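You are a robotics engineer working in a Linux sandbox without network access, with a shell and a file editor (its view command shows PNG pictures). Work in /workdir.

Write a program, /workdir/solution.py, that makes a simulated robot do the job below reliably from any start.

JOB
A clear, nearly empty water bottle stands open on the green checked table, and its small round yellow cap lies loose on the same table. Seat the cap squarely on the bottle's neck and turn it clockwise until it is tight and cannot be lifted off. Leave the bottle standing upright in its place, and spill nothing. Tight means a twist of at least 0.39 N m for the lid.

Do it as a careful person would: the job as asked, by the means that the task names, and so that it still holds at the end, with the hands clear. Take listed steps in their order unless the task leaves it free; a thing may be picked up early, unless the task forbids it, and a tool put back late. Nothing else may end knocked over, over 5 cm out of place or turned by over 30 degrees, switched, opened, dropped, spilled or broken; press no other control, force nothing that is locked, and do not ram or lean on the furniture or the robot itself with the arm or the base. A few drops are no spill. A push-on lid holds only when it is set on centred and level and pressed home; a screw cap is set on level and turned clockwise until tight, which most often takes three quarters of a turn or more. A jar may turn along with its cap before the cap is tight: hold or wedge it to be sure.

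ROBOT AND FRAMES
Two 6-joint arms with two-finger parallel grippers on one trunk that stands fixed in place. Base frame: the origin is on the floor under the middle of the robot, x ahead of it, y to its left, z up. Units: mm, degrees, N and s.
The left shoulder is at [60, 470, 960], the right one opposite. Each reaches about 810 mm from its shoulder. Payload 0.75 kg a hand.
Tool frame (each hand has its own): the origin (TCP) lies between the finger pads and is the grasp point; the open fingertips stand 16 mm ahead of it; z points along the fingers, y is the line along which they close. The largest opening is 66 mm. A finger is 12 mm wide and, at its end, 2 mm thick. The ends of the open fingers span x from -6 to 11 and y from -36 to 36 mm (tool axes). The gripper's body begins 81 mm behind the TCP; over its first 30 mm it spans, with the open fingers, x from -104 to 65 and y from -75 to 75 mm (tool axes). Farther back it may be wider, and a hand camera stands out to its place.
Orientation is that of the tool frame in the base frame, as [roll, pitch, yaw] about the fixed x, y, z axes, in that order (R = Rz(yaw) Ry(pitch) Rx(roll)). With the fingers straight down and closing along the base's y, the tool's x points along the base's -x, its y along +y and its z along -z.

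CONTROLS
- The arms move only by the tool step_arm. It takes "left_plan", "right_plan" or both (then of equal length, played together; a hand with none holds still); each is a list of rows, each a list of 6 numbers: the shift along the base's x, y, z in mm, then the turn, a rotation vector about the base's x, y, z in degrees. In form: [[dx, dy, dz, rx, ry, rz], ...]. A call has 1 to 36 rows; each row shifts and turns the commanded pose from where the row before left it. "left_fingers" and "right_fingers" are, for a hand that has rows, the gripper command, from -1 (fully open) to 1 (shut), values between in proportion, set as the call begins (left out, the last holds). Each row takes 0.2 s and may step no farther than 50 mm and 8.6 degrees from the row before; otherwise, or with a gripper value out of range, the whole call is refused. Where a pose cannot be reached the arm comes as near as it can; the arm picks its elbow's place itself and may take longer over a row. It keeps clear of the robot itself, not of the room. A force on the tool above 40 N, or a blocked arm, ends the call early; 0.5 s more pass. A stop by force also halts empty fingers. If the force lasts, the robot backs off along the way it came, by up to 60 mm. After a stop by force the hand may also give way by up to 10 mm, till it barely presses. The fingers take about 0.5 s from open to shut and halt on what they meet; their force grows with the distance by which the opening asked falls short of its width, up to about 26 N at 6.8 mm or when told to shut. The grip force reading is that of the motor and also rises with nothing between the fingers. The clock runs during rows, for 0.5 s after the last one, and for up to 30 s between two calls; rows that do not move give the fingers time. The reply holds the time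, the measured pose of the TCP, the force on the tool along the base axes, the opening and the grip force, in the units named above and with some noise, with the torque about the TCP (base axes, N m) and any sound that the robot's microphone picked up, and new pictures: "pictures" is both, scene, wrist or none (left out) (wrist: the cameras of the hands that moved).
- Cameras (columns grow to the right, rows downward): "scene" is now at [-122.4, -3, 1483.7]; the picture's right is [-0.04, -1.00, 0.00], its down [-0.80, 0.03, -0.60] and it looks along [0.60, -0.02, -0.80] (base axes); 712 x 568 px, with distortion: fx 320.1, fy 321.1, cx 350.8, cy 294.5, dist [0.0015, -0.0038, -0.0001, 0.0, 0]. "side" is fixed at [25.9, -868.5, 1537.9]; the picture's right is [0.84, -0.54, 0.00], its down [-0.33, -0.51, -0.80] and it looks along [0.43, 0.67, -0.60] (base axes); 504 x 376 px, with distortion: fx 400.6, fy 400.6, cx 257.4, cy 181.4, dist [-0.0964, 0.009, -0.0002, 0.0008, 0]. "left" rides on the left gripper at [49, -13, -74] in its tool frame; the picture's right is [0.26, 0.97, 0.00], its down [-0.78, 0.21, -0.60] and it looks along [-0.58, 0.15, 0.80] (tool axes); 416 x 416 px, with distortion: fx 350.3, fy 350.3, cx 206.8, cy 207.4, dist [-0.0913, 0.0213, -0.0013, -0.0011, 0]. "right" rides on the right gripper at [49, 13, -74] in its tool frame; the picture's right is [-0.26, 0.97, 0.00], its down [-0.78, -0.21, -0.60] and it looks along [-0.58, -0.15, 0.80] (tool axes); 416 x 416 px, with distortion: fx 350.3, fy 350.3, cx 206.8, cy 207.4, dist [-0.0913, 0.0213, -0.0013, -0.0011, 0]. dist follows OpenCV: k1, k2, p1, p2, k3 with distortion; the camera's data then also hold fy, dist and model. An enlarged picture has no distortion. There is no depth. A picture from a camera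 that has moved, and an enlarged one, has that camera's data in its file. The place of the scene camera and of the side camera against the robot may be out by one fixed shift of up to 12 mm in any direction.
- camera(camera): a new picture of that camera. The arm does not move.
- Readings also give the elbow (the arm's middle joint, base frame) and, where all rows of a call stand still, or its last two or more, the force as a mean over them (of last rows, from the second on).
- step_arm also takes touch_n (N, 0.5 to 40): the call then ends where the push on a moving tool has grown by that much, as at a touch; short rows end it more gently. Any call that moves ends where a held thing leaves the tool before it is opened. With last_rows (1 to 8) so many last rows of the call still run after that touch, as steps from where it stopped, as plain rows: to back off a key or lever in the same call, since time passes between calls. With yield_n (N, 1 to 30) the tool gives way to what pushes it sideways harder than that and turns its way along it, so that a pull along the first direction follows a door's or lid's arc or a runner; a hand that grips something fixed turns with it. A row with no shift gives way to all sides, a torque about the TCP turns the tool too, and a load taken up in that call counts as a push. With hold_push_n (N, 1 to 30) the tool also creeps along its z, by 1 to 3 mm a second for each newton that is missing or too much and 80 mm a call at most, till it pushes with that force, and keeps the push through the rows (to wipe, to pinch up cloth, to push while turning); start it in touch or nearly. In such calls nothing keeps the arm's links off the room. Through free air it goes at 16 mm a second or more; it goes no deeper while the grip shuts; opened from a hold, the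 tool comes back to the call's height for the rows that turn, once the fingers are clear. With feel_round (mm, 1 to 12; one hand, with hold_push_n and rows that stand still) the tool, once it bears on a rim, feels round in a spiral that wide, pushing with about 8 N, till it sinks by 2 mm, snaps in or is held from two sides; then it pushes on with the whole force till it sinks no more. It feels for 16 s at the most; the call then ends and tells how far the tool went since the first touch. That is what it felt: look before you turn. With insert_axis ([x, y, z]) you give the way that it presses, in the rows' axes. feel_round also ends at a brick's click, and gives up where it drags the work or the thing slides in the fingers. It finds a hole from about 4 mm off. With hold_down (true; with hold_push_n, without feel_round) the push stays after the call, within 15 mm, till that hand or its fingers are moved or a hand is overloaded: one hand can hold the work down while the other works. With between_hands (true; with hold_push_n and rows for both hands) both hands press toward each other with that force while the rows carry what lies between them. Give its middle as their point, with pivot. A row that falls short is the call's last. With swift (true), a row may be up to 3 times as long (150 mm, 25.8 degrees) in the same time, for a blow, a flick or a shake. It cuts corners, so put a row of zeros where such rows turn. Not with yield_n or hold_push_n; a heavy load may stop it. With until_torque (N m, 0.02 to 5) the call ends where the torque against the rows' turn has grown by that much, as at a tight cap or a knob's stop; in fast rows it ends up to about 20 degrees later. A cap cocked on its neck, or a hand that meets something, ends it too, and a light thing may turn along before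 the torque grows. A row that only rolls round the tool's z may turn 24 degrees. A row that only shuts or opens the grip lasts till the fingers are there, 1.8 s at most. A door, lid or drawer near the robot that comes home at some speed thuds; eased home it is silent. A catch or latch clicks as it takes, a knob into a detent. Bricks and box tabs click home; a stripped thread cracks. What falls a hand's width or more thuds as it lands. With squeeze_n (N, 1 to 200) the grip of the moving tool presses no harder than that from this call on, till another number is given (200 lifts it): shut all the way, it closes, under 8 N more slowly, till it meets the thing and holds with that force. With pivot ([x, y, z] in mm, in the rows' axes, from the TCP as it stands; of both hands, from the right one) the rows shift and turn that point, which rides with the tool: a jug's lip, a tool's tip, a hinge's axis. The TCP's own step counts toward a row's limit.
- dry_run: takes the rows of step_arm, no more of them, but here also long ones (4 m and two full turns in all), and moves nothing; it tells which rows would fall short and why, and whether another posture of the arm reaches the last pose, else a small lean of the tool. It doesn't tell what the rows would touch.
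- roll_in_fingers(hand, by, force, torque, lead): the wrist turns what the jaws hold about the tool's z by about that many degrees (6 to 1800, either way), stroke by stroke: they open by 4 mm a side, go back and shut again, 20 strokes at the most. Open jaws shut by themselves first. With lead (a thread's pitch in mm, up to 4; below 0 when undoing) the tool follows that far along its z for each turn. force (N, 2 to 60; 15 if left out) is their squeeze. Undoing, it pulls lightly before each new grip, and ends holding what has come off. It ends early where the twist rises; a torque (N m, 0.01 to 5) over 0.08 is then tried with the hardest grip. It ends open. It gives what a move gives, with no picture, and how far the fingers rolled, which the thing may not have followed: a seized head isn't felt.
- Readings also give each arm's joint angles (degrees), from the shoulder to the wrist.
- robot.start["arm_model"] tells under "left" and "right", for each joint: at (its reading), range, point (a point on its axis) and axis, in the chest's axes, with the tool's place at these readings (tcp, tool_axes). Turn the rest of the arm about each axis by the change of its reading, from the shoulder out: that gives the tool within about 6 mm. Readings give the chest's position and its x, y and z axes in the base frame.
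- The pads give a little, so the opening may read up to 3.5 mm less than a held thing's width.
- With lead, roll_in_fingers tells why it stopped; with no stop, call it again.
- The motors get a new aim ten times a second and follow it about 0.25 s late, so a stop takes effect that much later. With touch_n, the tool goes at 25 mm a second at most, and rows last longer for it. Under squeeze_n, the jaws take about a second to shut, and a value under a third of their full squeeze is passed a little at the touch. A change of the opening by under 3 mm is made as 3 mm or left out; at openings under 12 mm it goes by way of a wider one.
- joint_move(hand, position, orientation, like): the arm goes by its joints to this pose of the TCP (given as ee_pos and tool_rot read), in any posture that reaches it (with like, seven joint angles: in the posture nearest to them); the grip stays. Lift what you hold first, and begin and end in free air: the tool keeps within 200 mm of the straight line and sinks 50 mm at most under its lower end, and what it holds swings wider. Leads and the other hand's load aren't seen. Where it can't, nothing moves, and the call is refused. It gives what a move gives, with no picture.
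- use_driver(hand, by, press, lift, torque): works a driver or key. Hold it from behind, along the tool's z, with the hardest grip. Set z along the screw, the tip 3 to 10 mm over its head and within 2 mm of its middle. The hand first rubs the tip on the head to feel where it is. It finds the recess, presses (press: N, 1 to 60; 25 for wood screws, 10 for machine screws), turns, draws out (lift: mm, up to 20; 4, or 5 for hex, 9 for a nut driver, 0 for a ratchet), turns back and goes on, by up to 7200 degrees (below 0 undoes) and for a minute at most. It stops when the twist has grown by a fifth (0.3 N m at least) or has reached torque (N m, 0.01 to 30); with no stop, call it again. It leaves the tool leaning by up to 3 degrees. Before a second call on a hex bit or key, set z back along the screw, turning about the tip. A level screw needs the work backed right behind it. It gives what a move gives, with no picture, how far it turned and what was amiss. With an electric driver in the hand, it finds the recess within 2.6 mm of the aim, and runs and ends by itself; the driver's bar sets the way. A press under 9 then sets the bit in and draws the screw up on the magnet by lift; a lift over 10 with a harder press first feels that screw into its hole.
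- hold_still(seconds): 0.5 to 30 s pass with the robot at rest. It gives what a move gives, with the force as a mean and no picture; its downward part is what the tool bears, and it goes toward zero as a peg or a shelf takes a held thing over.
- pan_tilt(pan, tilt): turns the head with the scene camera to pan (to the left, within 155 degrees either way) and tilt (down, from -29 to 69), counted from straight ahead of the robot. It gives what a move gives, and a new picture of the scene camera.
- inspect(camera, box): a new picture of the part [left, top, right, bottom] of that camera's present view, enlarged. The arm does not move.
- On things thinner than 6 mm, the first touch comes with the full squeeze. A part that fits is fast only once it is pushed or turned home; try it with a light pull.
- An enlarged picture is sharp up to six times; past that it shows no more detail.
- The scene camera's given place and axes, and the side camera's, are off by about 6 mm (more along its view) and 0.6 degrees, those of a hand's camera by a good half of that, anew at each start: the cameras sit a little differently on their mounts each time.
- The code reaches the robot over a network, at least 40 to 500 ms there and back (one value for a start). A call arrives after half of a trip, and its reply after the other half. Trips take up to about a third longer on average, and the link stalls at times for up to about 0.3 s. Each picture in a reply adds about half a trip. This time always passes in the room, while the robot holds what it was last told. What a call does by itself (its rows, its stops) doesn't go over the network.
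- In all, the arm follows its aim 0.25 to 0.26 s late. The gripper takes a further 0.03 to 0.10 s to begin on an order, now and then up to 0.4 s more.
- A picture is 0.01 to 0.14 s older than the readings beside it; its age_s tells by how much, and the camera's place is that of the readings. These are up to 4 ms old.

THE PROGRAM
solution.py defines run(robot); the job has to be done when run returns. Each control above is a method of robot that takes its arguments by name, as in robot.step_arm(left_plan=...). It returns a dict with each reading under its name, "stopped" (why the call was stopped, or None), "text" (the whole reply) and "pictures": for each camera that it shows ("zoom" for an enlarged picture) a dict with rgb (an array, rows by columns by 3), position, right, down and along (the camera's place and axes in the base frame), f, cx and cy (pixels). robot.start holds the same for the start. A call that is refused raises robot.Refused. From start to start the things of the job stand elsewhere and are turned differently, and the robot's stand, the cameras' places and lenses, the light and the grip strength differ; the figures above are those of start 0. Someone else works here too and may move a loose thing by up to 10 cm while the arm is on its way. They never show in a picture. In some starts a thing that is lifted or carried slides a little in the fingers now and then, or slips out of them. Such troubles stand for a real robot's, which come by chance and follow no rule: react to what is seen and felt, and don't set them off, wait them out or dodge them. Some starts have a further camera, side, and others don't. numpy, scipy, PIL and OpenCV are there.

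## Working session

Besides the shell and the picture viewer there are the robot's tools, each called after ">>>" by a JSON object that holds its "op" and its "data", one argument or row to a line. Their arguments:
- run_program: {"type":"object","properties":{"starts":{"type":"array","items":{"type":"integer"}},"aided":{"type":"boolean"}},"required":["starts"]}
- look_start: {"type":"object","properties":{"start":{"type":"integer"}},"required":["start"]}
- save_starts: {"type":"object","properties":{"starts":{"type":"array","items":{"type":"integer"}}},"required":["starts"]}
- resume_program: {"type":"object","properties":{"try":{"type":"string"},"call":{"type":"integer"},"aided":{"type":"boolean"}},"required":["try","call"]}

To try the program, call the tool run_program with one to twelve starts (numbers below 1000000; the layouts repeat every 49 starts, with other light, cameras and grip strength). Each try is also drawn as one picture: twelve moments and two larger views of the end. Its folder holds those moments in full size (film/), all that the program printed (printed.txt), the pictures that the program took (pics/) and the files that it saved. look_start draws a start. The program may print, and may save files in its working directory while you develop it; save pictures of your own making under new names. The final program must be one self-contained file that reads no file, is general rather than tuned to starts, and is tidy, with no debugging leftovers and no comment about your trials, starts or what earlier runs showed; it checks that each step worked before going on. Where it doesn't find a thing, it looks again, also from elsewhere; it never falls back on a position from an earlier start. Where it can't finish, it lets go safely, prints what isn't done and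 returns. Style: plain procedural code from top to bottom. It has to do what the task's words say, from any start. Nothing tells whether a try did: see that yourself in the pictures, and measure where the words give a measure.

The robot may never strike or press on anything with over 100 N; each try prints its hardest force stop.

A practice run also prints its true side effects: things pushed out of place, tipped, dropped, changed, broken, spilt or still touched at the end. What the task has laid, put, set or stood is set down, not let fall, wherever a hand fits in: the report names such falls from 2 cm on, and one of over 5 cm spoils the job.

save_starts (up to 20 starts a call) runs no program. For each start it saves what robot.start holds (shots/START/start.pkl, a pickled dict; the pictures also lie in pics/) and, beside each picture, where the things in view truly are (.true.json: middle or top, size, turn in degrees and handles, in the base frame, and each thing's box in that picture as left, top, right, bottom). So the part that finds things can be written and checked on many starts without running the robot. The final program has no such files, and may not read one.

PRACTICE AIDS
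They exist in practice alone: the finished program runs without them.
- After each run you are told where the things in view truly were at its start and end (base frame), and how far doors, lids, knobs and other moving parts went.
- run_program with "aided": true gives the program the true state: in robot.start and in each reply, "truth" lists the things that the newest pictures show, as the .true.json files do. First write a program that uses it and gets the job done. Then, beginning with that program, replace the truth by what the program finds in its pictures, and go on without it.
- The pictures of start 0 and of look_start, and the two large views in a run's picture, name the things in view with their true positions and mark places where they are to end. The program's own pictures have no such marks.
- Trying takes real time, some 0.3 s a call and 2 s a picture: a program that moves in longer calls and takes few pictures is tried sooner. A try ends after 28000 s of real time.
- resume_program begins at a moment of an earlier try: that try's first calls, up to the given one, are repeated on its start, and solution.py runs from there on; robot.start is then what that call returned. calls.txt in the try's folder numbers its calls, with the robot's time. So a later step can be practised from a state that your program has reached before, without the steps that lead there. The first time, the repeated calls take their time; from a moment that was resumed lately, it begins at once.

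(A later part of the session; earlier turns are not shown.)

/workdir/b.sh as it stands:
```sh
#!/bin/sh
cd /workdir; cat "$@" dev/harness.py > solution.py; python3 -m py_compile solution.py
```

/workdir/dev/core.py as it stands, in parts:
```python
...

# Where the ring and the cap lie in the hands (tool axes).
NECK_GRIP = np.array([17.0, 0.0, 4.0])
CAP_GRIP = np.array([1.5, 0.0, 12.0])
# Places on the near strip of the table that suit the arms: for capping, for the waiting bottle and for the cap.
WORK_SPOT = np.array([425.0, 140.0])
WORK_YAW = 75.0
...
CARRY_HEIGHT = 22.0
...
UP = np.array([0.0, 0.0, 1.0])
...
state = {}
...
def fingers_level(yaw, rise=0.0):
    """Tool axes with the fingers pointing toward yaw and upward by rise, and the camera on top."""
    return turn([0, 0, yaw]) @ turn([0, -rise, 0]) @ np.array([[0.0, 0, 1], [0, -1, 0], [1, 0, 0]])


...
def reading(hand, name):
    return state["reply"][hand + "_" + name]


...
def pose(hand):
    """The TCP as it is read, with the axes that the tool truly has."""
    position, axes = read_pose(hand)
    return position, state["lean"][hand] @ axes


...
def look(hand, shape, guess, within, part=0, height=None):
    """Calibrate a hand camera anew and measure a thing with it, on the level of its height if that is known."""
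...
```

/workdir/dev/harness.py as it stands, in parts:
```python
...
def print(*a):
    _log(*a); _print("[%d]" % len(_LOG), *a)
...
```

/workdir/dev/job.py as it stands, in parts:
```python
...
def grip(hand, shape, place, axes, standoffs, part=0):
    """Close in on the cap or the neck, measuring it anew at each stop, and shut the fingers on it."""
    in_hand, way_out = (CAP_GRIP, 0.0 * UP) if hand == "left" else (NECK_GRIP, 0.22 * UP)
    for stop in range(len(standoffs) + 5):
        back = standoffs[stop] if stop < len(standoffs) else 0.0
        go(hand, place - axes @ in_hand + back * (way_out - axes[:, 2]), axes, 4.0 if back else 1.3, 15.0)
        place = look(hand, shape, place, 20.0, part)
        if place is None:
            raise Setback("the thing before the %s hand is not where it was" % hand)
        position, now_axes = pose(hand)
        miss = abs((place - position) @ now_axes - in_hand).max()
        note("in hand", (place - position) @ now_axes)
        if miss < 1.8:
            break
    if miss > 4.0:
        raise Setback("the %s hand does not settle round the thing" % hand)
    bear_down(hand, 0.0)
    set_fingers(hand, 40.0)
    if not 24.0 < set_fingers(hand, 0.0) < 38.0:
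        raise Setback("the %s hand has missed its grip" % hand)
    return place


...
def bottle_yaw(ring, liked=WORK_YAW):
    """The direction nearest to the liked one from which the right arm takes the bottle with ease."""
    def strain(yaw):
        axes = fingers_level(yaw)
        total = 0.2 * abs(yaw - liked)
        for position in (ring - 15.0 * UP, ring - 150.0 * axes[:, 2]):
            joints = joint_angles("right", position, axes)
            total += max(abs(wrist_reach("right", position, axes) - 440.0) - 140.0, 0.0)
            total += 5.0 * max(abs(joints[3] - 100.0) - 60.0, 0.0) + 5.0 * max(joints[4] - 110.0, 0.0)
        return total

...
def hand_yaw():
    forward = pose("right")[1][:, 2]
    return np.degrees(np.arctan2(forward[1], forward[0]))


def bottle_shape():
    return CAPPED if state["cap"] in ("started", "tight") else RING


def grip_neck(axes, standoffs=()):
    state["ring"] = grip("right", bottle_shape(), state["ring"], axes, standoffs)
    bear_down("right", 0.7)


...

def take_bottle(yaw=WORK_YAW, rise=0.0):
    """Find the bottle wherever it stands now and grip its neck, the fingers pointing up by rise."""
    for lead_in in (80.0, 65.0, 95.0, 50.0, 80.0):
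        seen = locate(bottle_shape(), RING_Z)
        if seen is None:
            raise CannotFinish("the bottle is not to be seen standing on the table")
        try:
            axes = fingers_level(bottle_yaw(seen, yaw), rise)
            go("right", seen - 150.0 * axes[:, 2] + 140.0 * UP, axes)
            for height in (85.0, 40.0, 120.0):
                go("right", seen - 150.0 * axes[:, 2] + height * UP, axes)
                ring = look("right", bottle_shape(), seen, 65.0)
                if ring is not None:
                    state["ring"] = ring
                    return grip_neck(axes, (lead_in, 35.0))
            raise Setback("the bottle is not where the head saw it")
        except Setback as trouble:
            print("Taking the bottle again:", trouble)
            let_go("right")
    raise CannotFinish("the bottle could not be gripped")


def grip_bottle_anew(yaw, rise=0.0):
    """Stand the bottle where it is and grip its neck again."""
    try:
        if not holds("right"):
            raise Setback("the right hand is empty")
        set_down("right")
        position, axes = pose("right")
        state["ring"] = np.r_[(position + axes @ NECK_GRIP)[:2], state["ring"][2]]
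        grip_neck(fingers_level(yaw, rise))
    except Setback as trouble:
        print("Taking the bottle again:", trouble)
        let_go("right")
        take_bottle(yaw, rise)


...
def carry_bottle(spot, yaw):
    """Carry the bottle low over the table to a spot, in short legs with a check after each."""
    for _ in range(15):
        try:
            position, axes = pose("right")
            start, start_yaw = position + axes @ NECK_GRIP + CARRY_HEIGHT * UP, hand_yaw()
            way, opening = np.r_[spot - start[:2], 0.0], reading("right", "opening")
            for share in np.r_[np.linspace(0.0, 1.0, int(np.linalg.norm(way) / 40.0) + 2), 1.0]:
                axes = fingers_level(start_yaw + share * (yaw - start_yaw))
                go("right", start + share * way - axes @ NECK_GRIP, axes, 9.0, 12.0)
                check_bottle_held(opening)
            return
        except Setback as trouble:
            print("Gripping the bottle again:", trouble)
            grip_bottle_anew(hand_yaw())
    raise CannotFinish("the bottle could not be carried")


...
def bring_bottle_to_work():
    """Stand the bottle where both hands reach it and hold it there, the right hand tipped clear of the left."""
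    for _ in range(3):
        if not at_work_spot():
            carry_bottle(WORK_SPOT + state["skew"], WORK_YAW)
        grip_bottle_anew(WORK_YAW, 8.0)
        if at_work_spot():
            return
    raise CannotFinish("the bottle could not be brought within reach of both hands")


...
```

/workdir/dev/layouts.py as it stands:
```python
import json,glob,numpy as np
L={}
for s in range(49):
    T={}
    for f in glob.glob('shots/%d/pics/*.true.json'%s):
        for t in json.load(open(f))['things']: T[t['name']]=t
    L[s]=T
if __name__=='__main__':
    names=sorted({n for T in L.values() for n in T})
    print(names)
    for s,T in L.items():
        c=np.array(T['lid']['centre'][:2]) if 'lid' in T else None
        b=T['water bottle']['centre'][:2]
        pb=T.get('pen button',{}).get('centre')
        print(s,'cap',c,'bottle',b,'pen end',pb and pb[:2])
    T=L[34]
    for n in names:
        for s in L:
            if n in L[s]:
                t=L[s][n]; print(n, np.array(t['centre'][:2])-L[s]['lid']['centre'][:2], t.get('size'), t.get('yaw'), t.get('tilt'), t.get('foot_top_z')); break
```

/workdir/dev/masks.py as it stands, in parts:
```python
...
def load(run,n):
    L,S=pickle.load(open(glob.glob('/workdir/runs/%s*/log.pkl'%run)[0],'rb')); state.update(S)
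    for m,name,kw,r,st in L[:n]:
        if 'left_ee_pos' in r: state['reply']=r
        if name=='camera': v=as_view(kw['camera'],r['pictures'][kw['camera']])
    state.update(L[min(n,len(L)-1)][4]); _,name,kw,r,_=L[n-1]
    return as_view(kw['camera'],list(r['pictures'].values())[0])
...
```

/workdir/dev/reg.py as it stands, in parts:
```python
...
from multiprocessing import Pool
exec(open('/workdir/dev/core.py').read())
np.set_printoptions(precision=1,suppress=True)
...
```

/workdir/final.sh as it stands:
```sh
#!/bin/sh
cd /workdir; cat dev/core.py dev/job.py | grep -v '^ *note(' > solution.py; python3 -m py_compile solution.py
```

>>> {"op": "resume_program", "data": {
  "try": "036_start696367",
  "call": 65,
  "aided": true
}}

```text
start 696367: the program ran to its end; ended at 73 s after 30 calls; force stops 0; side effects: water bottle is still touched; picture: runs/040_start696367/film.png
truly, at the start (base frame, mm): water bottle middle [409.0, -99.0, 856.0], turned -81.0 degrees; lid middle [500.0, 100.0, 756.0], turned -90.0 degrees; pen button middle [587.0, -117.0, 755.0], slid to -0.0 (shut 0.0, open 5.0); ballpoint pen middle [654.0, -98.0, 755.0], turned -73.0 degrees
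truly, at the end (base frame, mm): water bottle middle [391.0, -149.0, 857.0], turned -84.0 degrees; ballpoint pen middle [654.0, -98.0, 755.0], turned -73.0 degrees; lid middle [500.0, 100.0, 756.0], turned -90.0 degrees; printer power button middle [755.0, -24.0, 796.0], slid to -0.0 (shut 0.0, open 2.0); printer test button middle [751.0, -6.0, 796.0], slid to -0.0 (shut 0.0, open 2.0); printer feed button middle [748.0, 13.0, 796.0], slid to -0.0 (shut 0.0, open 2.0); notebook leaf middle [704.0, -372.0, 750.0], its own corners [[611.0, -307.0, 750.0], [611.0, -437.0, 750.0], [796.0, -437.0, 752.0], [796.0, -307.0, 752.0]], 100% lying open
truly, parts that move: pen button slides from 0 (shut) to 5 (open) mm: -0 at the start, -0 to -0 on the way, -0 at the end; printer power button slides from 0 (shut) to 2 (open) mm: -0 at the start, -0 to -0 on the way, -0 at the end; printer test button slides from 0 (shut) to 2 (open) mm: -0 at the start, -0 to -0 on the way, -0 at the end; printer feed button slides from 0 (shut) to 2 (open) mm: -0 at the start, -0 to -0 on the way, -0 at the end
68.2 [400.0, -129.2, 944.0] 30.6 30.1  [([404.0, -126.0, 873.0], 1)]
None None None None  [([404.0, -126.0, 873.0], 1)]
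None None None None  [([404.0, -126.0, 873.0], 1)]
None None None None  [([403.0, -126.0, 873.0], 1)]
None None None None  [([403.0, -126.0, 873.0], 1)]
None None None None  [([403.0, -126.0, 873.0], 1)]
69.4 [397.0, -135.6, 945.8] 30.9 0.3  [([399.0, -133.0, 860.0], 0)]
None None None None  [([399.0, -132.0, 857.0], 0)]
None None None None  [([400.0, -133.0, 857.0], 1)]
None None None None  [([400.0, -133.0, 857.0], 1)]
None None None None  [([400.0, -133.0, 857.0], 0)]
None None None None  [([400.0, -133.0, 857.0], 0)]
70.6 [393.5, -140.9, 946.4] 24.1 30.3  [([397.0, -138.0, 857.0], 0)]
None None None None  [([397.0, -138.0, 857.0], 0)]
None None None None  [([397.0, -138.0, 857.0], 0)]
None None None None  [([397.0, -138.0, 857.0], 0)]
None None None None  [([397.0, -138.0, 857.0], 0)]
None None None None  [([397.0, -138.0, 857.0], 0)]
71.7 [390.4, -147.4, 946.5] 24.1 30.4  [([394.0, -144.0, 857.0], 0)]
None None None None  [([394.0, -144.0, 857.0], 0)]
None None None None  [([394.0, -144.0, 857.0], 0)]
None None None None  [([394.0, -144.0, 857.0], 0)]
None None None None  [([394.0, -144.0, 857.0], 0)]
None None None None  [([394.0, -144.0, 857.0], 0)]
72.9 [387.5, -152.4, 946.6] 24.1 29.9  [([392.0, -149.0, 857.0], 0)]
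None None None None  [([392.0, -149.0, 857.0], 0)]
None None None None  [([392.0, -149.0, 857.0], 0)]
None None None None  [([392.0, -149.0, 857.0], 0)]
None None None None  [([391.0, -149.0, 857.0], 0)]
None None None None  [([391.0, -149.0, 857.0], 0)]
```

```bash
cd /workdir && cat > dev/lapse.py <<'E'
import pickle,sys,glob,numpy as np
from scipy.spatial.transform import Rotation as R
rows=[]
for d in sorted(sum([glob.glob('/workdir/runs/%s*'%a) for a in sys.argv[1:]],[])):
    try: L,S=pickle.load(open(d+'/log.pkl','rb'))
    except Exception: continue
    prev=None
    for n,name,kw,r,st in L:
        if name!='step_arm': continue
        b=[t for t in r.get('truth') or [] if t['name']=='water bottle']
        if not(b and 15<r['right_opening']<38): prev=None; continue
        b=b[0]; p=np.array(r['right_ee_pos']); A=R.from_euler('xyz',r['right_tool_rot'],degrees=True).as_matrix()
        rel=(np.array(b['centre'])-p)@A
        v=(rel,p,A,b['tilt'],r['right_opening'])
        if prev is not None and 'right_plan' in kw and 'right_fingers' not in kw and (p[2]-b['centre'][2])-(prev[1][2]-prev5)>6:
            P=np.array(kw['right_plan'])[:,:3]; k=max(1,int((np.linalg.norm(P,axis=1)>0.01).sum()))
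            vel=(p-prev[1])@A/(0.2*k)
            rows.append((d.split('/')[-1],n,*np.round(vel),*np.round(rel-prev[0]),b['tilt'],prev[4],r['right_opening']))
        prev=v; prev5=b['centre'][2]
rows.sort(key=lambda r:r[4])
print(len(rows),'lapses;  vel xyz (mm/s) | shift of the middle in the hand xyz | tilt | opening')
N=int(__import__('os').environ.get('N',14))
for r in rows[:N]+rows[-6:]: print('%-16s %3d  v %4d %4d %4d | d %4d %4d %4d | t %d | %.0f>%.0f'%r)
a=np.array([r[2:] for r in rows],float)
print('max dz',a[:,5].max(),'max tilt',a[:,6].max())
E
python3 dev/lapse.py 028 029 030 031 034 037
```

```text
57 lapses;  vel xyz (mm/s) | shift of the middle in the hand xyz | tilt | opening
028_start8        47  v    7   21  -59 | d   -6    0   -1 | t 1 | 29>26
029_start17      345  v   15   18  -58 | d  -11  -14    4 | t 7 | 29>28
030_start116     222  v    0   -1  -50 | d   -8    0    0 | t 3 | 30>25
030_start121      85  v   10   24  -50 | d  -28   -3    4 | t 1 | 28>24
034_start38       42  v   13   25  -50 | d  -25   -2    3 | t 1 | 30>25
031_start19       68  v   26  -27  -48 | d  -28    0    2 | t 1 | 30>24
029_start17      293  v    9   16  -47 | d  -31   -3    7 | t 3 | 31>30
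031_start20      303  v   35   14  -45 | d  -25    0    0 | t 1 | 31>27
030_start116     263  v    5    4  -40 | d   -7   -1    2 | t 3 | 29>24
030_start123      94  v   13  -25  -40 | d  -24   -2   -3 | t 1 | 30>23
031_start21      331  v    6   26  -37 | d   -6    5   -1 | t 3 | 31>27
030_start123     515  v   -3   41  -22 | d   -9   -3   -1 | t 3 | 29>24
030_start121      40  v   48    0   -4 | d  -19   -2   -1 | t 0 | 30>23
031_start28      235  v   27   -3   -4 | d  -11    0   -2 | t 1 | 31>25
034_start38      120  v    8   -3   46 | d  -20   -1   -8 | t 0 | 30>22
034_start46       79  v    9   14   46 | d  -22    1  -11 | t 1 | 30>21
037_start696367  105  v    1   -1   47 | d   -8    0    0 | t 0 | 29>24
029_start10      120  v   -5  -20   53 | d   -8   -1    0 | t 1 | 29>25
030_start10      106  v    9  -16   54 | d  -28    2  -14 | t 2 | 29>21
028_start17       64  v    6  -32   58 | d  -24    2   -9 | t 4 | 30>22
max dz 7.0 max tilt 7.0
```

```bash
cd /workdir && cat > dev/edit.py <<'E'
def edit(path, pairs):
    s=open(path).read()
    for a,b in pairs:
        assert s.count(a)==1,(s.count(a),a)
        s=s.replace(a,b)
    open(path,'w').write(s)
E
python3 - <<'E'
import sys; sys.path.insert(0,'/workdir/dev')
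from edit import edit
edit('dev/core.py',[
('''# Where the ring and the cap lie in the hands (tool axes).
NECK_GRIP = np.array([17.0, 0.0, 4.0])
CAP_GRIP = np.array([1.5, 0.0, 12.0])
''','''# Where the cap lies in the left hand (tool axes).
CAP_GRIP = np.array([1.5, 0.0, 12.0])
# Holds of the right hand: where the ring lies in it, and how far the fingers point upward. A carried neck lies
# deep in the fingers, so that it stays between them if it slips. For capping, the hand keeps clear of the left.
CARRY_HOLD = (np.array([17.0, 0.0, -8.0]), 0.0)
CAPPING_HOLD = (np.array([17.0, 0.0, 4.0]), 8.0)
'''),
])
edit('dev/job.py',[
('(CAP_GRIP, 0.0 * UP) if hand == "left" else (NECK_GRIP, 0.22 * UP)','(CAP_GRIP, 0.0 * UP) if hand == "left" else (state["neck_grip"], 0.22 * UP)'),
('for position in (ring - 15.0 * UP, ring - 150.0 * axes[:, 2]):','for position in (ring - axes @ CARRY_HOLD[0], ring - 150.0 * axes[:, 2]):'),
('''def grip_neck(axes, standoffs=()):
    state["ring"] = grip("right", bottle_shape(), state["ring"], axes, standoffs)
''','''def held_ring():
    """Where the ring is if it lies in the right hand as it was gripped."""
    position, axes = pose("right")
    return position + axes @ state["neck_grip"]


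def grip_neck(yaw, hold, standoffs=()):
    state["neck_grip"], rise = hold
    state["ring"] = grip("right", bottle_shape(), state["ring"], fingers_level(yaw, rise), standoffs)
'''),
('''def take_bottle(yaw=WORK_YAW, rise=0.0):
    """Find the bottle wherever it stands now and grip its neck, the fingers pointing up by rise."""
    for lead_in in (80.0, 65.0, 95.0, 50.0, 80.0):
''','''def take_bottle(liked_yaw=WORK_YAW, hold=CARRY_HOLD):
    """Find the bottle wherever it stands now and grip its neck."""
    for lead_in in (90.0, 75.0, 105.0, 60.0, 90.0):
'''),
('''            axes = fingers_level(bottle_yaw(seen, yaw), rise)
''','''            yaw = bottle_yaw(seen, liked_yaw)
            axes = fingers_level(yaw, hold[1])
'''),
('return grip_neck(axes, (lead_in, 35.0))','return grip_neck(yaw, hold, (lead_in, 45.0))'),
('def grip_bottle_anew(yaw, rise=0.0):','def grip_bottle_anew(yaw, hold=CARRY_HOLD):'),
('''        position, axes = pose("right")
        state["ring"] = np.r_[(position + axes @ NECK_GRIP)[:2], state["ring"][2]]
        grip_neck(fingers_level(yaw, rise))
''','''        state["ring"] = np.r_[held_ring()[:2], state["ring"][2]]
        grip_neck(yaw, hold)
'''),
('        take_bottle(yaw, rise)\n','        take_bottle(yaw, hold)\n'),
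('''    position, axes = pose("right")
    gripped = position + axes @ NECK_GRIP
    ring = None if abs(reading("right", "opening") - opening) > 3.0 else look("right", bottle_shape(), gripped, 29.0)
    position, axes = pose("right")
    if ring is None or (ring - position) @ axes[:, 0] < NECK_GRIP[0] - 8.0:
''','''    as_wide = abs(reading("right", "opening") - opening) <= 3.0
    ring = look("right", bottle_shape(), held_ring(), 29.0) if as_wide else None
    if ring is None or (held_ring() - ring)[2] > 8.0:
'''),
('''    """Carry the bottle low over the table to a spot, in short legs with a check after each."""
''','''    """Carry the bottle slowly and low over the table to a spot, in short legs with a check after each."""
'''),
('''            position, axes = pose("right")
            start, start_yaw = position + axes @ NECK_GRIP + CARRY_HEIGHT * UP, hand_yaw()
''','''            start, start_yaw = held_ring() + CARRY_HEIGHT * UP, hand_yaw()
'''),
('start + share * way - axes @ NECK_GRIP, axes, 9.0, 12.0)','start + share * way - axes @ state["neck_grip"], axes, 9.0, 4.0)'),
('''    """Stand the bottle where both hands reach it and hold it there, the right hand tipped clear of the left."""''',
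 '''    """Stand the bottle where both hands reach it, and hold it there."""'''),
('grip_bottle_anew(WORK_YAW, 8.0)','grip_bottle_anew(WORK_YAW, CAPPING_HOLD)'),
])
E
grep -n "NECK_GRIP" dev/core.py dev/job.py; ./b.sh dev/core.py dev/job.py; python3 - <<'E'
import sys,numpy as np
sys.path.insert(0,'/workdir/dev')
from layouts import L
g={}; exec(open('/workdir/dev/core.py').read()+open('/workdir/dev/job.py').read(),g)
o={}; exec(open('/workdir/dev/core_v3.py').read()+open('/workdir/dev/job_v3.py').read(),o)
for s,T in L.items():
    r=np.r_[T['water bottle']['centre'][:2],949.]
    y=g['bottle_yaw'](r); y0=o['bottle_yaw'](r); A=g['fingers_level'](y)
    w=g['wrist_reach']('right',r-A@g['CARRY_HOLD'][0],A)
    if y!=y0 or w>560: print(s,r[:2],y0,y,round(w))
E
```

```text
0 [586.  13.] 75 75 562
11 [604.  32.] 70 70 577
40 [559.  98.] 70 65 575
```

>>> {"op": "run_program", "data": {
  "starts": [696367,999,1063,1383,17,123,46,1363],
  "aided": true
}}

```text
start 696367: the program ran to its end; ended at 437 s after 359 calls; force stops 0; side effects: none; picture: runs/041_start696367/film.png
truly, at the start (base frame, mm): water bottle middle [409.0, -99.0, 856.0], turned -81.0 degrees; lid middle [500.0, 100.0, 756.0], turned -90.0 degrees; pen button middle [587.0, -117.0, 755.0], slid to -0.0 (shut 0.0, open 5.0); ballpoint pen middle [654.0, -98.0, 755.0], turned -73.0 degrees
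truly, at the end (base frame, mm): water bottle middle [408.0, -98.0, 856.0], turned -80.0 degrees; lid middle [408.0, -98.0, 960.0], turned 58.0 degrees
truly, parts that move: pen button slides from 0 (shut) to 5 (open) mm: -0 at the start, -0 to -0 on the way, -0 at the end; printer power button slides from 0 (shut) to 2 (open) mm: -0 at the start, -0 to -0 on the way, -0 at the end; printer test button slides from 0 (shut) to 2 (open) mm: -0 at the start, -0 to -0 on the way, -0 at the end; printer feed button slides from 0 (shut) to 2 (open) mm: -0 at the start, -0 to -0 on the way, -0 at the end; lid release button slides from 0 (shut) to 3 (open) mm: -0 at the start, -0 to -0 on the way, -0 at the end; printer lid turns from 0 (shut) to 112 (open) degrees: 0.3 at the start, 0.3 to 0.3 on the way, 0.3 at the end; dispenser roller turns from 0 (shut) to 360 (open) degrees: 0 at the start, 0 to 0 on the way, 0 at the end; dispenser roller turns from 0 (shut) to 360 (open) degrees: 0 at the start, 0 to 0 on the way, 0 at the end
[41] Gripping the bottle again: the bottle has slid in the fingers
[64] Gripping the bottle again: the bottle has slid in the fingers
[82] Gripping the bottle again: the bottle has slid in the fingers
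[161] Gripping the bottle again: the bottle has slid in the fingers
[284] The cap is tight, with 0.58 N m.
[357] The bottle stands in its place, within 2 mm.

start 999: the program ran to its end; ended at 576 s after 438 calls; force stops 0; side effects: none; picture: runs/041_start999/film.png
truly, at the start (base frame, mm): water bottle middle [553.0, -45.0, 856.0], turned 118.0 degrees; lid middle [400.0, 50.0, 756.0], turned -90.0 degrees; pen button middle [487.0, -167.0, 755.0], slid to -0.0 (shut 0.0, open 5.0); ballpoint pen middle [554.0, -148.0, 755.0], turned -73.0 degrees; full paper roll middle [618.0, 83.0, 778.0], turned 60.0 degrees; packing tape roll middle [594.0, 321.0, 776.0], turned -34.0 degrees; tape dispenser middle [627.0, 304.0, 783.0], turned -34.0 degrees
truly, at the end (base frame, mm): water bottle middle [553.0, -45.0, 856.0], turned 120.0 degrees; notebook leaf middle [604.0, -422.0, 750.0], its own corners [[511.0, -357.0, 750.0], [511.0, -487.0, 750.0], [696.0, -487.0, 752.0], [696.0, -357.0, 752.0]], 100% lying open; lid middle [553.0, -45.0, 960.0], turned 62.0 degrees; packing tape roll middle [577.0, 452.0, 776.0], turned -38.0 degrees; pen button middle [487.0, -167.0, 755.0], slid to -0.0 (shut 0.0, open 5.0); tape dispenser middle [609.0, 433.0, 783.0], turned -38.0 degrees; packing tape roll middle [594.0, 321.0, 776.0], turned -34.0 degrees; ballpoint pen middle [554.0, -148.0, 755.0], turned -73.0 degrees
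truly, parts that move: pen button slides from 0 (shut) to 5 (open) mm: -0 at the start, -0 to -0 on the way, -0 at the end; dispenser roller turns from 0 (shut) to 360 (open) degrees: 0 at the start, 0 to 0 on the way, 0 at the end; printer power button slides from 0 (shut) to 2 (open) mm: -0 at the start, -0 to -0 on the way, -0 at the end; printer lid turns from 0 (shut) to 112 (open) degrees: 0.3 at the start, 0.3 to 0.3 on the way, 0.3 at the end; lid release button slides from 0 (shut) to 3 (open) mm: -0 at the start, -0 to -0 on the way, -0 at the end; printer test button slides from 0 (shut) to 2 (open) mm: -0 at the start, -0 to -0 on the way, -0 at the end; printer feed button slides from 0 (shut) to 2 (open) mm: -0 at the start, -0 to -0 on the way, -0 at the end; dispenser roller turns from 0 (shut) to 360 (open) degrees: 0 at the start, 0 to 0 on the way, 0 at the end
[106] Gripping the bottle again: the bottle has slid in the fingers
[125] Gripping the bottle again: the bottle has slid in the fingers
[257] The cap is tight, with 0.53 N m.
[294] Gripping the bottle again: the bottle has slid in the fingers
[319] Gripping the bottle again: the bottle has slid in the fingers
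[364] Gripping the bottle again: the bottle has slid in the fingers
[387] Gripping the bottle again: the bottle has slid in the fingers
[436] The bottle stands in its place, within 1 mm.

start 1063: the program ran to its end; ended at 490 s after 379 calls; force stops 0; side effects: none; picture: runs/041_start1063/film.png
truly, at the start (base frame, mm): water bottle middle [338.0, -91.0, 856.0], turned 15.0 degrees; lid middle [400.0, 50.0, 756.0], turned -90.0 degrees; pen button middle [487.0, -167.0, 755.0], slid to -0.0 (shut 0.0, open 5.0)
truly, at the end (base frame, mm): water bottle middle [338.0, -82.0, 856.0], turned 19.0 degrees; lid middle [338.0, -82.0, 960.0], turned 66.0 degrees; notebook leaf middle [604.0, -421.0, 750.0], its own corners [[512.0, -357.0, 750.0], [512.0, -487.0, 750.0], [696.0, -486.0, 752.0], [696.0, -356.0, 752.0]], 100% lying open; packing tape roll middle [577.0, 452.0, 776.0], turned -38.0 degrees; pen button middle [487.0, -167.0, 755.0], slid to -0.0 (shut 0.0, open 5.0); tape dispenser middle [609.0, 433.0, 783.0], turned -38.0 degrees; packing tape roll middle [594.0, 321.0, 776.0], turned -34.0 degrees; ballpoint pen middle [554.0, -148.0, 755.0], turned -73.0 degrees
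truly, parts that move: pen button slides from 0 (shut) to 5 (open) mm: -0 at the start, -0 to -0 on the way, -0 at the end; dispenser roller turns from 0 (shut) to 360 (open) degrees: 0 at the start, 0 to 0 on the way, 0 at the end; printer power button slides from 0 (shut) to 2 (open) mm: -0 at the start, -0 to -0 on the way, -0 at the end; printer test button slides from 0 (shut) to 2 (open) mm: -0 at the start, -0 to -0 on the way, -0 at the end; printer feed button slides from 0 (shut) to 2 (open) mm: -0 at the start, -0 to -0 on the way, -0 at the end; printer lid turns from 0 (shut) to 112 (open) degrees: 0.3 at the start, 0.3 to 0.3 on the way, 0.3 at the end; lid release button slides from 0 (shut) to 3 (open) mm: -0 at the start, -0 to -0 on the way, -0 at the end; dispenser roller turns from 0 (shut) to 360 (open) degrees: 0 at the start, 0 to 0 on the way, 0 at the end
[102] Gripping the bottle again: the bottle has slid in the fingers
[131] Gripping the bottle again: the bottle has slid in the fingers
[263] The cap is tight, with 0.56 N m.
[293] Gripping the bottle again: the bottle has slid in the fingers
[320] Gripping the bottle again: the bottle has slid in the fingers
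[377] The bottle stands in its place, within 10 mm.

start 1383: the program ran to its end; ended at 497 s after 405 calls; force stops 0; side effects: none; picture: runs/041_start1383/film.png
truly, at the start (base frame, mm): water bottle middle [604.0, 32.0, 856.0], turned -126.0 degrees; lid middle [500.0, 100.0, 756.0], turned -90.0 degrees
truly, at the end (base frame, mm): water bottle middle [601.0, 33.0, 856.0], turned -136.0 degrees
truly, parts that move: printer power button slides from 0 (shut) to 2 (open) mm: -0 at the start, -0 to -0 on the way, -0 at the end; printer test button slides from 0 (shut) to 2 (open) mm: -0 at the start, -0 to -0 on the way, -0 at the end; printer feed button slides from 0 (shut) to 2 (open) mm: -0 at the start, -0 to -0 on the way, -0 at the end; printer lid turns from 0 (shut) to 112 (open) degrees: 0.3 at the start, 0.3 to 0.3 on the way, 0.3 at the end; dispenser roller turns from 0 (shut) to 360 (open) degrees: 0 at the start, 0 to 0 on the way, 0 at the end; dispenser roller turns from 0 (shut) to 360 (open) degrees: 0 at the start, 0 to 0 on the way, 0 at the end; dispenser roller turns from 0 (shut) to 360 (open) degrees: 0 at the start, 0 to 0 on the way, 0 at the end; pen button slides from 0 (shut) to 5 (open) mm: -0 at the start, -0 to -0 on the way, -0 at the end
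[47] Gripping the bottle again: the bottle has slid in the fingers
[309] The cap is tight, with 0.60 N m.
[336] Gripping the bottle again: the bottle has slid in the fingers
[403] The bottle stands in its place, within 2 mm.

start 17: the program ran to its end; ended at 672 s after 427 calls; force stops 0; side effects: none; picture: runs/041_start17/film.png
truly, at the start (base frame, mm): water bottle middle [492.0, -184.0, 856.0], turned -54.0 degrees; lid middle [450.0, 100.0, 756.0], turned -90.0 degrees
truly, at the end (base frame, mm): water bottle middle [498.0, -186.0, 856.0], turned -61.0 degrees; lid middle [498.0, -186.0, 960.0], turned 47.0 degrees; notebook leaf middle [654.0, -371.0, 750.0], its own corners [[562.0, -307.0, 750.0], [562.0, -437.0, 750.0], [746.0, -436.0, 752.0], [746.0, -306.0, 752.0]], 100% lying open
truly, parts that move: pen button slides from 0 (shut) to 5 (open) mm: -0 at the start, -0 to -0 on the way, -0 at the end; printer power button slides from 0 (shut) to 2 (open) mm: -0 at the start, -0 to -0 on the way, -0 at the end; printer test button slides from 0 (shut) to 2 (open) mm: -0 at the start, -0 to -0 on the way, -0 at the end; printer feed button slides from 0 (shut) to 2 (open) mm: -0 at the start, -0 to -0 on the way, -0 at the end; printer lid turns from 0 (shut) to 112 (open) degrees: 0.3 at the start, 0.3 to 0.3 on the way, 0.3 at the end; lid release button slides from 0 (shut) to 3 (open) mm: -0 at the start, -0 to -0 on the way, -0 at the end; dispenser roller turns from 0 (shut) to 360 (open) degrees: 0 at the start, 0 to 0 on the way, 0 at the end; dispenser roller turns from 0 (shut) to 360 (open) degrees: 0 at the start, 0 to 0 on the way, 0 at the end
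[199] The cap is tight, with 0.54 N m.
[244] Gripping the bottle again: the bottle has slid in the fingers
[270] Gripping the bottle again: the bottle has slid in the fingers
[294] Gripping the bottle again: the bottle has slid in the fingers
[316] Gripping the bottle again: the bottle has slid in the fingers
[342] Gripping the bottle again: the bottle has slid in the fingers
[373] Gripping the bottle again: the bottle has slid in the fingers
[425] The bottle stands in its place, within 5 mm.

start 123: the program ran to its end; ended at 560 s after 467 calls; force stops 0; side effects: none; picture: runs/041_start123/film.png
truly, at the start (base frame, mm): water bottle middle [590.0, -33.0, 856.0], turned -175.0 degrees; lid middle [450.0, 50.0, 756.0], turned -90.0 degrees; pen button middle [537.0, -167.0, 755.0], slid to -0.0 (shut 0.0, open 5.0); ballpoint pen middle [604.0, -148.0, 755.0], turned -73.0 degrees
truly, at the end (base frame, mm): water bottle middle [589.0, -37.0, 856.0], turned -179.0 degrees; lid middle [589.0, -37.0, 960.0], turned 54.0 degrees; pen button middle [537.0, -167.0, 755.0], slid to -0.0 (shut 0.0, open 5.0); notebook leaf middle [654.0, -421.0, 750.0], its own corners [[562.0, -357.0, 750.0], [562.0, -487.0, 750.0], [746.0, -486.0, 752.0], [746.0, -356.0, 752.0]], 100% lying open; ballpoint pen middle [604.0, -148.0, 755.0], turned -73.0 degrees; packing tape roll middle [627.0, 452.0, 776.0], turned -38.0 degrees
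truly, parts that move: pen button slides from 0 (shut) to 5 (open) mm: -0 at the start, -0 to -0 on the way, -0 at the end; printer power button slides from 0 (shut) to 2 (open) mm: -0 at the start, -0 to -0 on the way, -0 at the end; printer test button slides from 0 (shut) to 2 (open) mm: -0 at the start, -0 to -0 on the way, -0 at the end; printer feed button slides from 0 (shut) to 2 (open) mm: -0 at the start, -0 to -0 on the way, -0 at the end; printer lid turns from 0 (shut) to 112 (open) degrees: 0.3 at the start, 0.3 to 0.3 on the way, 0.3 at the end; lid release button slides from 0 (shut) to 3 (open) mm: -0 at the start, -0 to -0 on the way, -0 at the end; dispenser roller turns from 0 (shut) to 360 (open) degrees: 0 at the start, 0 to 0 on the way, 0 at the end; dispenser roller turns from 0 (shut) to 360 (open) degrees: 0 at the start, 0 to 0 on the way, 0 at the end
[117] Gripping the bottle again: the bottle has slid in the fingers
[261] The cap is tight, with 0.58 N m.
[292] Gripping the bottle again: the bottle has slid in the fingers
[339] Gripping the bottle again: the bottle has slid in the fingers
[357] Gripping the bottle again: the bottle has slid in the fingers
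[390] Gripping the bottle again: the bottle has slid in the fingers
[414] Gripping the bottle again: the bottle has slid in the fingers
[465] The bottle stands in its place, within 5 mm.

start 46: the program ran to its end; ended at 406 s after 252 calls; force stops 0; side effects: none; picture: runs/041_start46/film.png
truly, at the start (base frame, mm): water bottle middle [353.0, -103.0, 856.0], turned 37.0 degrees; lid middle [450.0, 100.0, 756.0], turned -90.0 degrees; pen button middle [537.0, -117.0, 755.0], slid to -0.0 (shut 0.0, open 5.0)
truly, at the end (base frame, mm): water bottle middle [354.0, -100.0, 856.0], turned 41.0 degrees; lid middle [354.0, -100.0, 960.0], turned 71.0 degrees; notebook leaf middle [654.0, -371.0, 750.0], its own corners [[562.0, -307.0, 750.0], [562.0, -437.0, 750.0], [746.0, -436.0, 752.0], [746.0, -306.0, 752.0]], 100% lying open
truly, parts that move: pen button slides from 0 (shut) to 5 (open) mm: -0 at the start, -0 to -0 on the way, -0 at the end; printer lid turns from 0 (shut) to 112 (open) degrees: 0.3 at the start, 0.3 to 0.3 on the way, 0.3 at the end; printer power button slides from 0 (shut) to 2 (open) mm: -0 at the start, -0 to -0 on the way, -0 at the end; printer test button slides from 0 (shut) to 2 (open) mm: -0 at the start, -0 to -0 on the way, -0 at the end; printer feed button slides from 0 (shut) to 2 (open) mm: -0 at the start, -0 to -0 on the way, -0 at the end; lid release button slides from 0 (shut) to 3 (open) mm: -0 at the start, -0 to -0 on the way, -0 at the end; dispenser roller turns from 0 (shut) to 360 (open) degrees: 0 at the start, 0 to 0 on the way, 0 at the end; dispenser roller turns from 0 (shut) to 360 (open) degrees: 0 at the start, 0 to 0 on the way, 0 at the end
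[171] The cap is tight, with 0.58 N m.
[250] The bottle stands in its place, within 5 mm.

start 1363: the program ran to its end; ended at 828 s after 714 calls; force stops 0; side effects: none; picture: runs/041_start1363/film.png
truly, at the start (base frame, mm): water bottle middle [559.0, 98.0, 856.0], turned -136.0 degrees; lid middle [450.0, 150.0, 756.0], turned -90.0 degrees; pen button middle [537.0, -67.0, 755.0], slid to -0.0 (shut 0.0, open 5.0); full paper roll middle [668.0, 183.0, 778.0], turned 60.0 degrees; ballpoint pen middle [604.0, -48.0, 755.0], turned -73.0 degrees
truly, at the end (base frame, mm): water bottle middle [557.0, 99.0, 856.0], turned -127.0 degrees; lid middle [557.0, 99.0, 960.0], turned 44.0 degrees; notebook leaf middle [654.0, -322.0, 750.0], its own corners [[561.0, -257.0, 750.0], [561.0, -387.0, 750.0], [746.0, -387.0, 752.0], [746.0, -257.0, 752.0]], 100% lying open
truly, parts that move: pen button slides from 0 (shut) to 5 (open) mm: -0 at the start, -0 to -0 on the way, -0 at the end; printer power button slides from 0 (shut) to 2 (open) mm: -0 at the start, -0 to -0 on the way, -0 at the end; printer test button slides from 0 (shut) to 2 (open) mm: -0 at the start, -0 to -0 on the way, -0 at the end; printer feed button slides from 0 (shut) to 2 (open) mm: -0 at the start, -0 to -0 on the way, -0 at the end; printer lid turns from 0 (shut) to 112 (open) degrees: 0.3 at the start, 0.3 to 0.3 on the way, 0.3 at the end; lid release button slides from 0 (shut) to 3 (open) mm: -0 at the start, -0 to -0 on the way, -0 at the end; dispenser roller turns from 0 (shut) to 360 (open) degrees: 0 at the start, 0 to 0 on the way, 0 at the end; dispenser roller turns from 0 (shut) to 360 (open) degrees: 0 at the start, 0 to 0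 on the way, 0 at the end
[100] Gripping the bottle again: the bottle has slid in the fingers
[129] Gripping the bottle again: the bottle has slid in the fingers
[212] Gripping the bottle again: the bottle has slid in the fingers
[242] Gripping the bottle again: the bottle has slid in the fingers
[366] The cap is tight, with 0.54 N m.
[422] Taking the bottle again: the right hand is empty
[489] Taking the bottle again: the right hand is empty
[519] Gripping the bottle again: the bottle has slid in the fingers
[545] Gripping the bottle again: the bottle has slid in the fingers
[579] Gripping the bottle again: the bottle has slid in the fingers
[602] Gripping the bottle again: the bottle has slid in the fingers
[634] Gripping the bottle again: the bottle has slid in the fingers
[712] The bottle stands in its place, within 17 mm.
```

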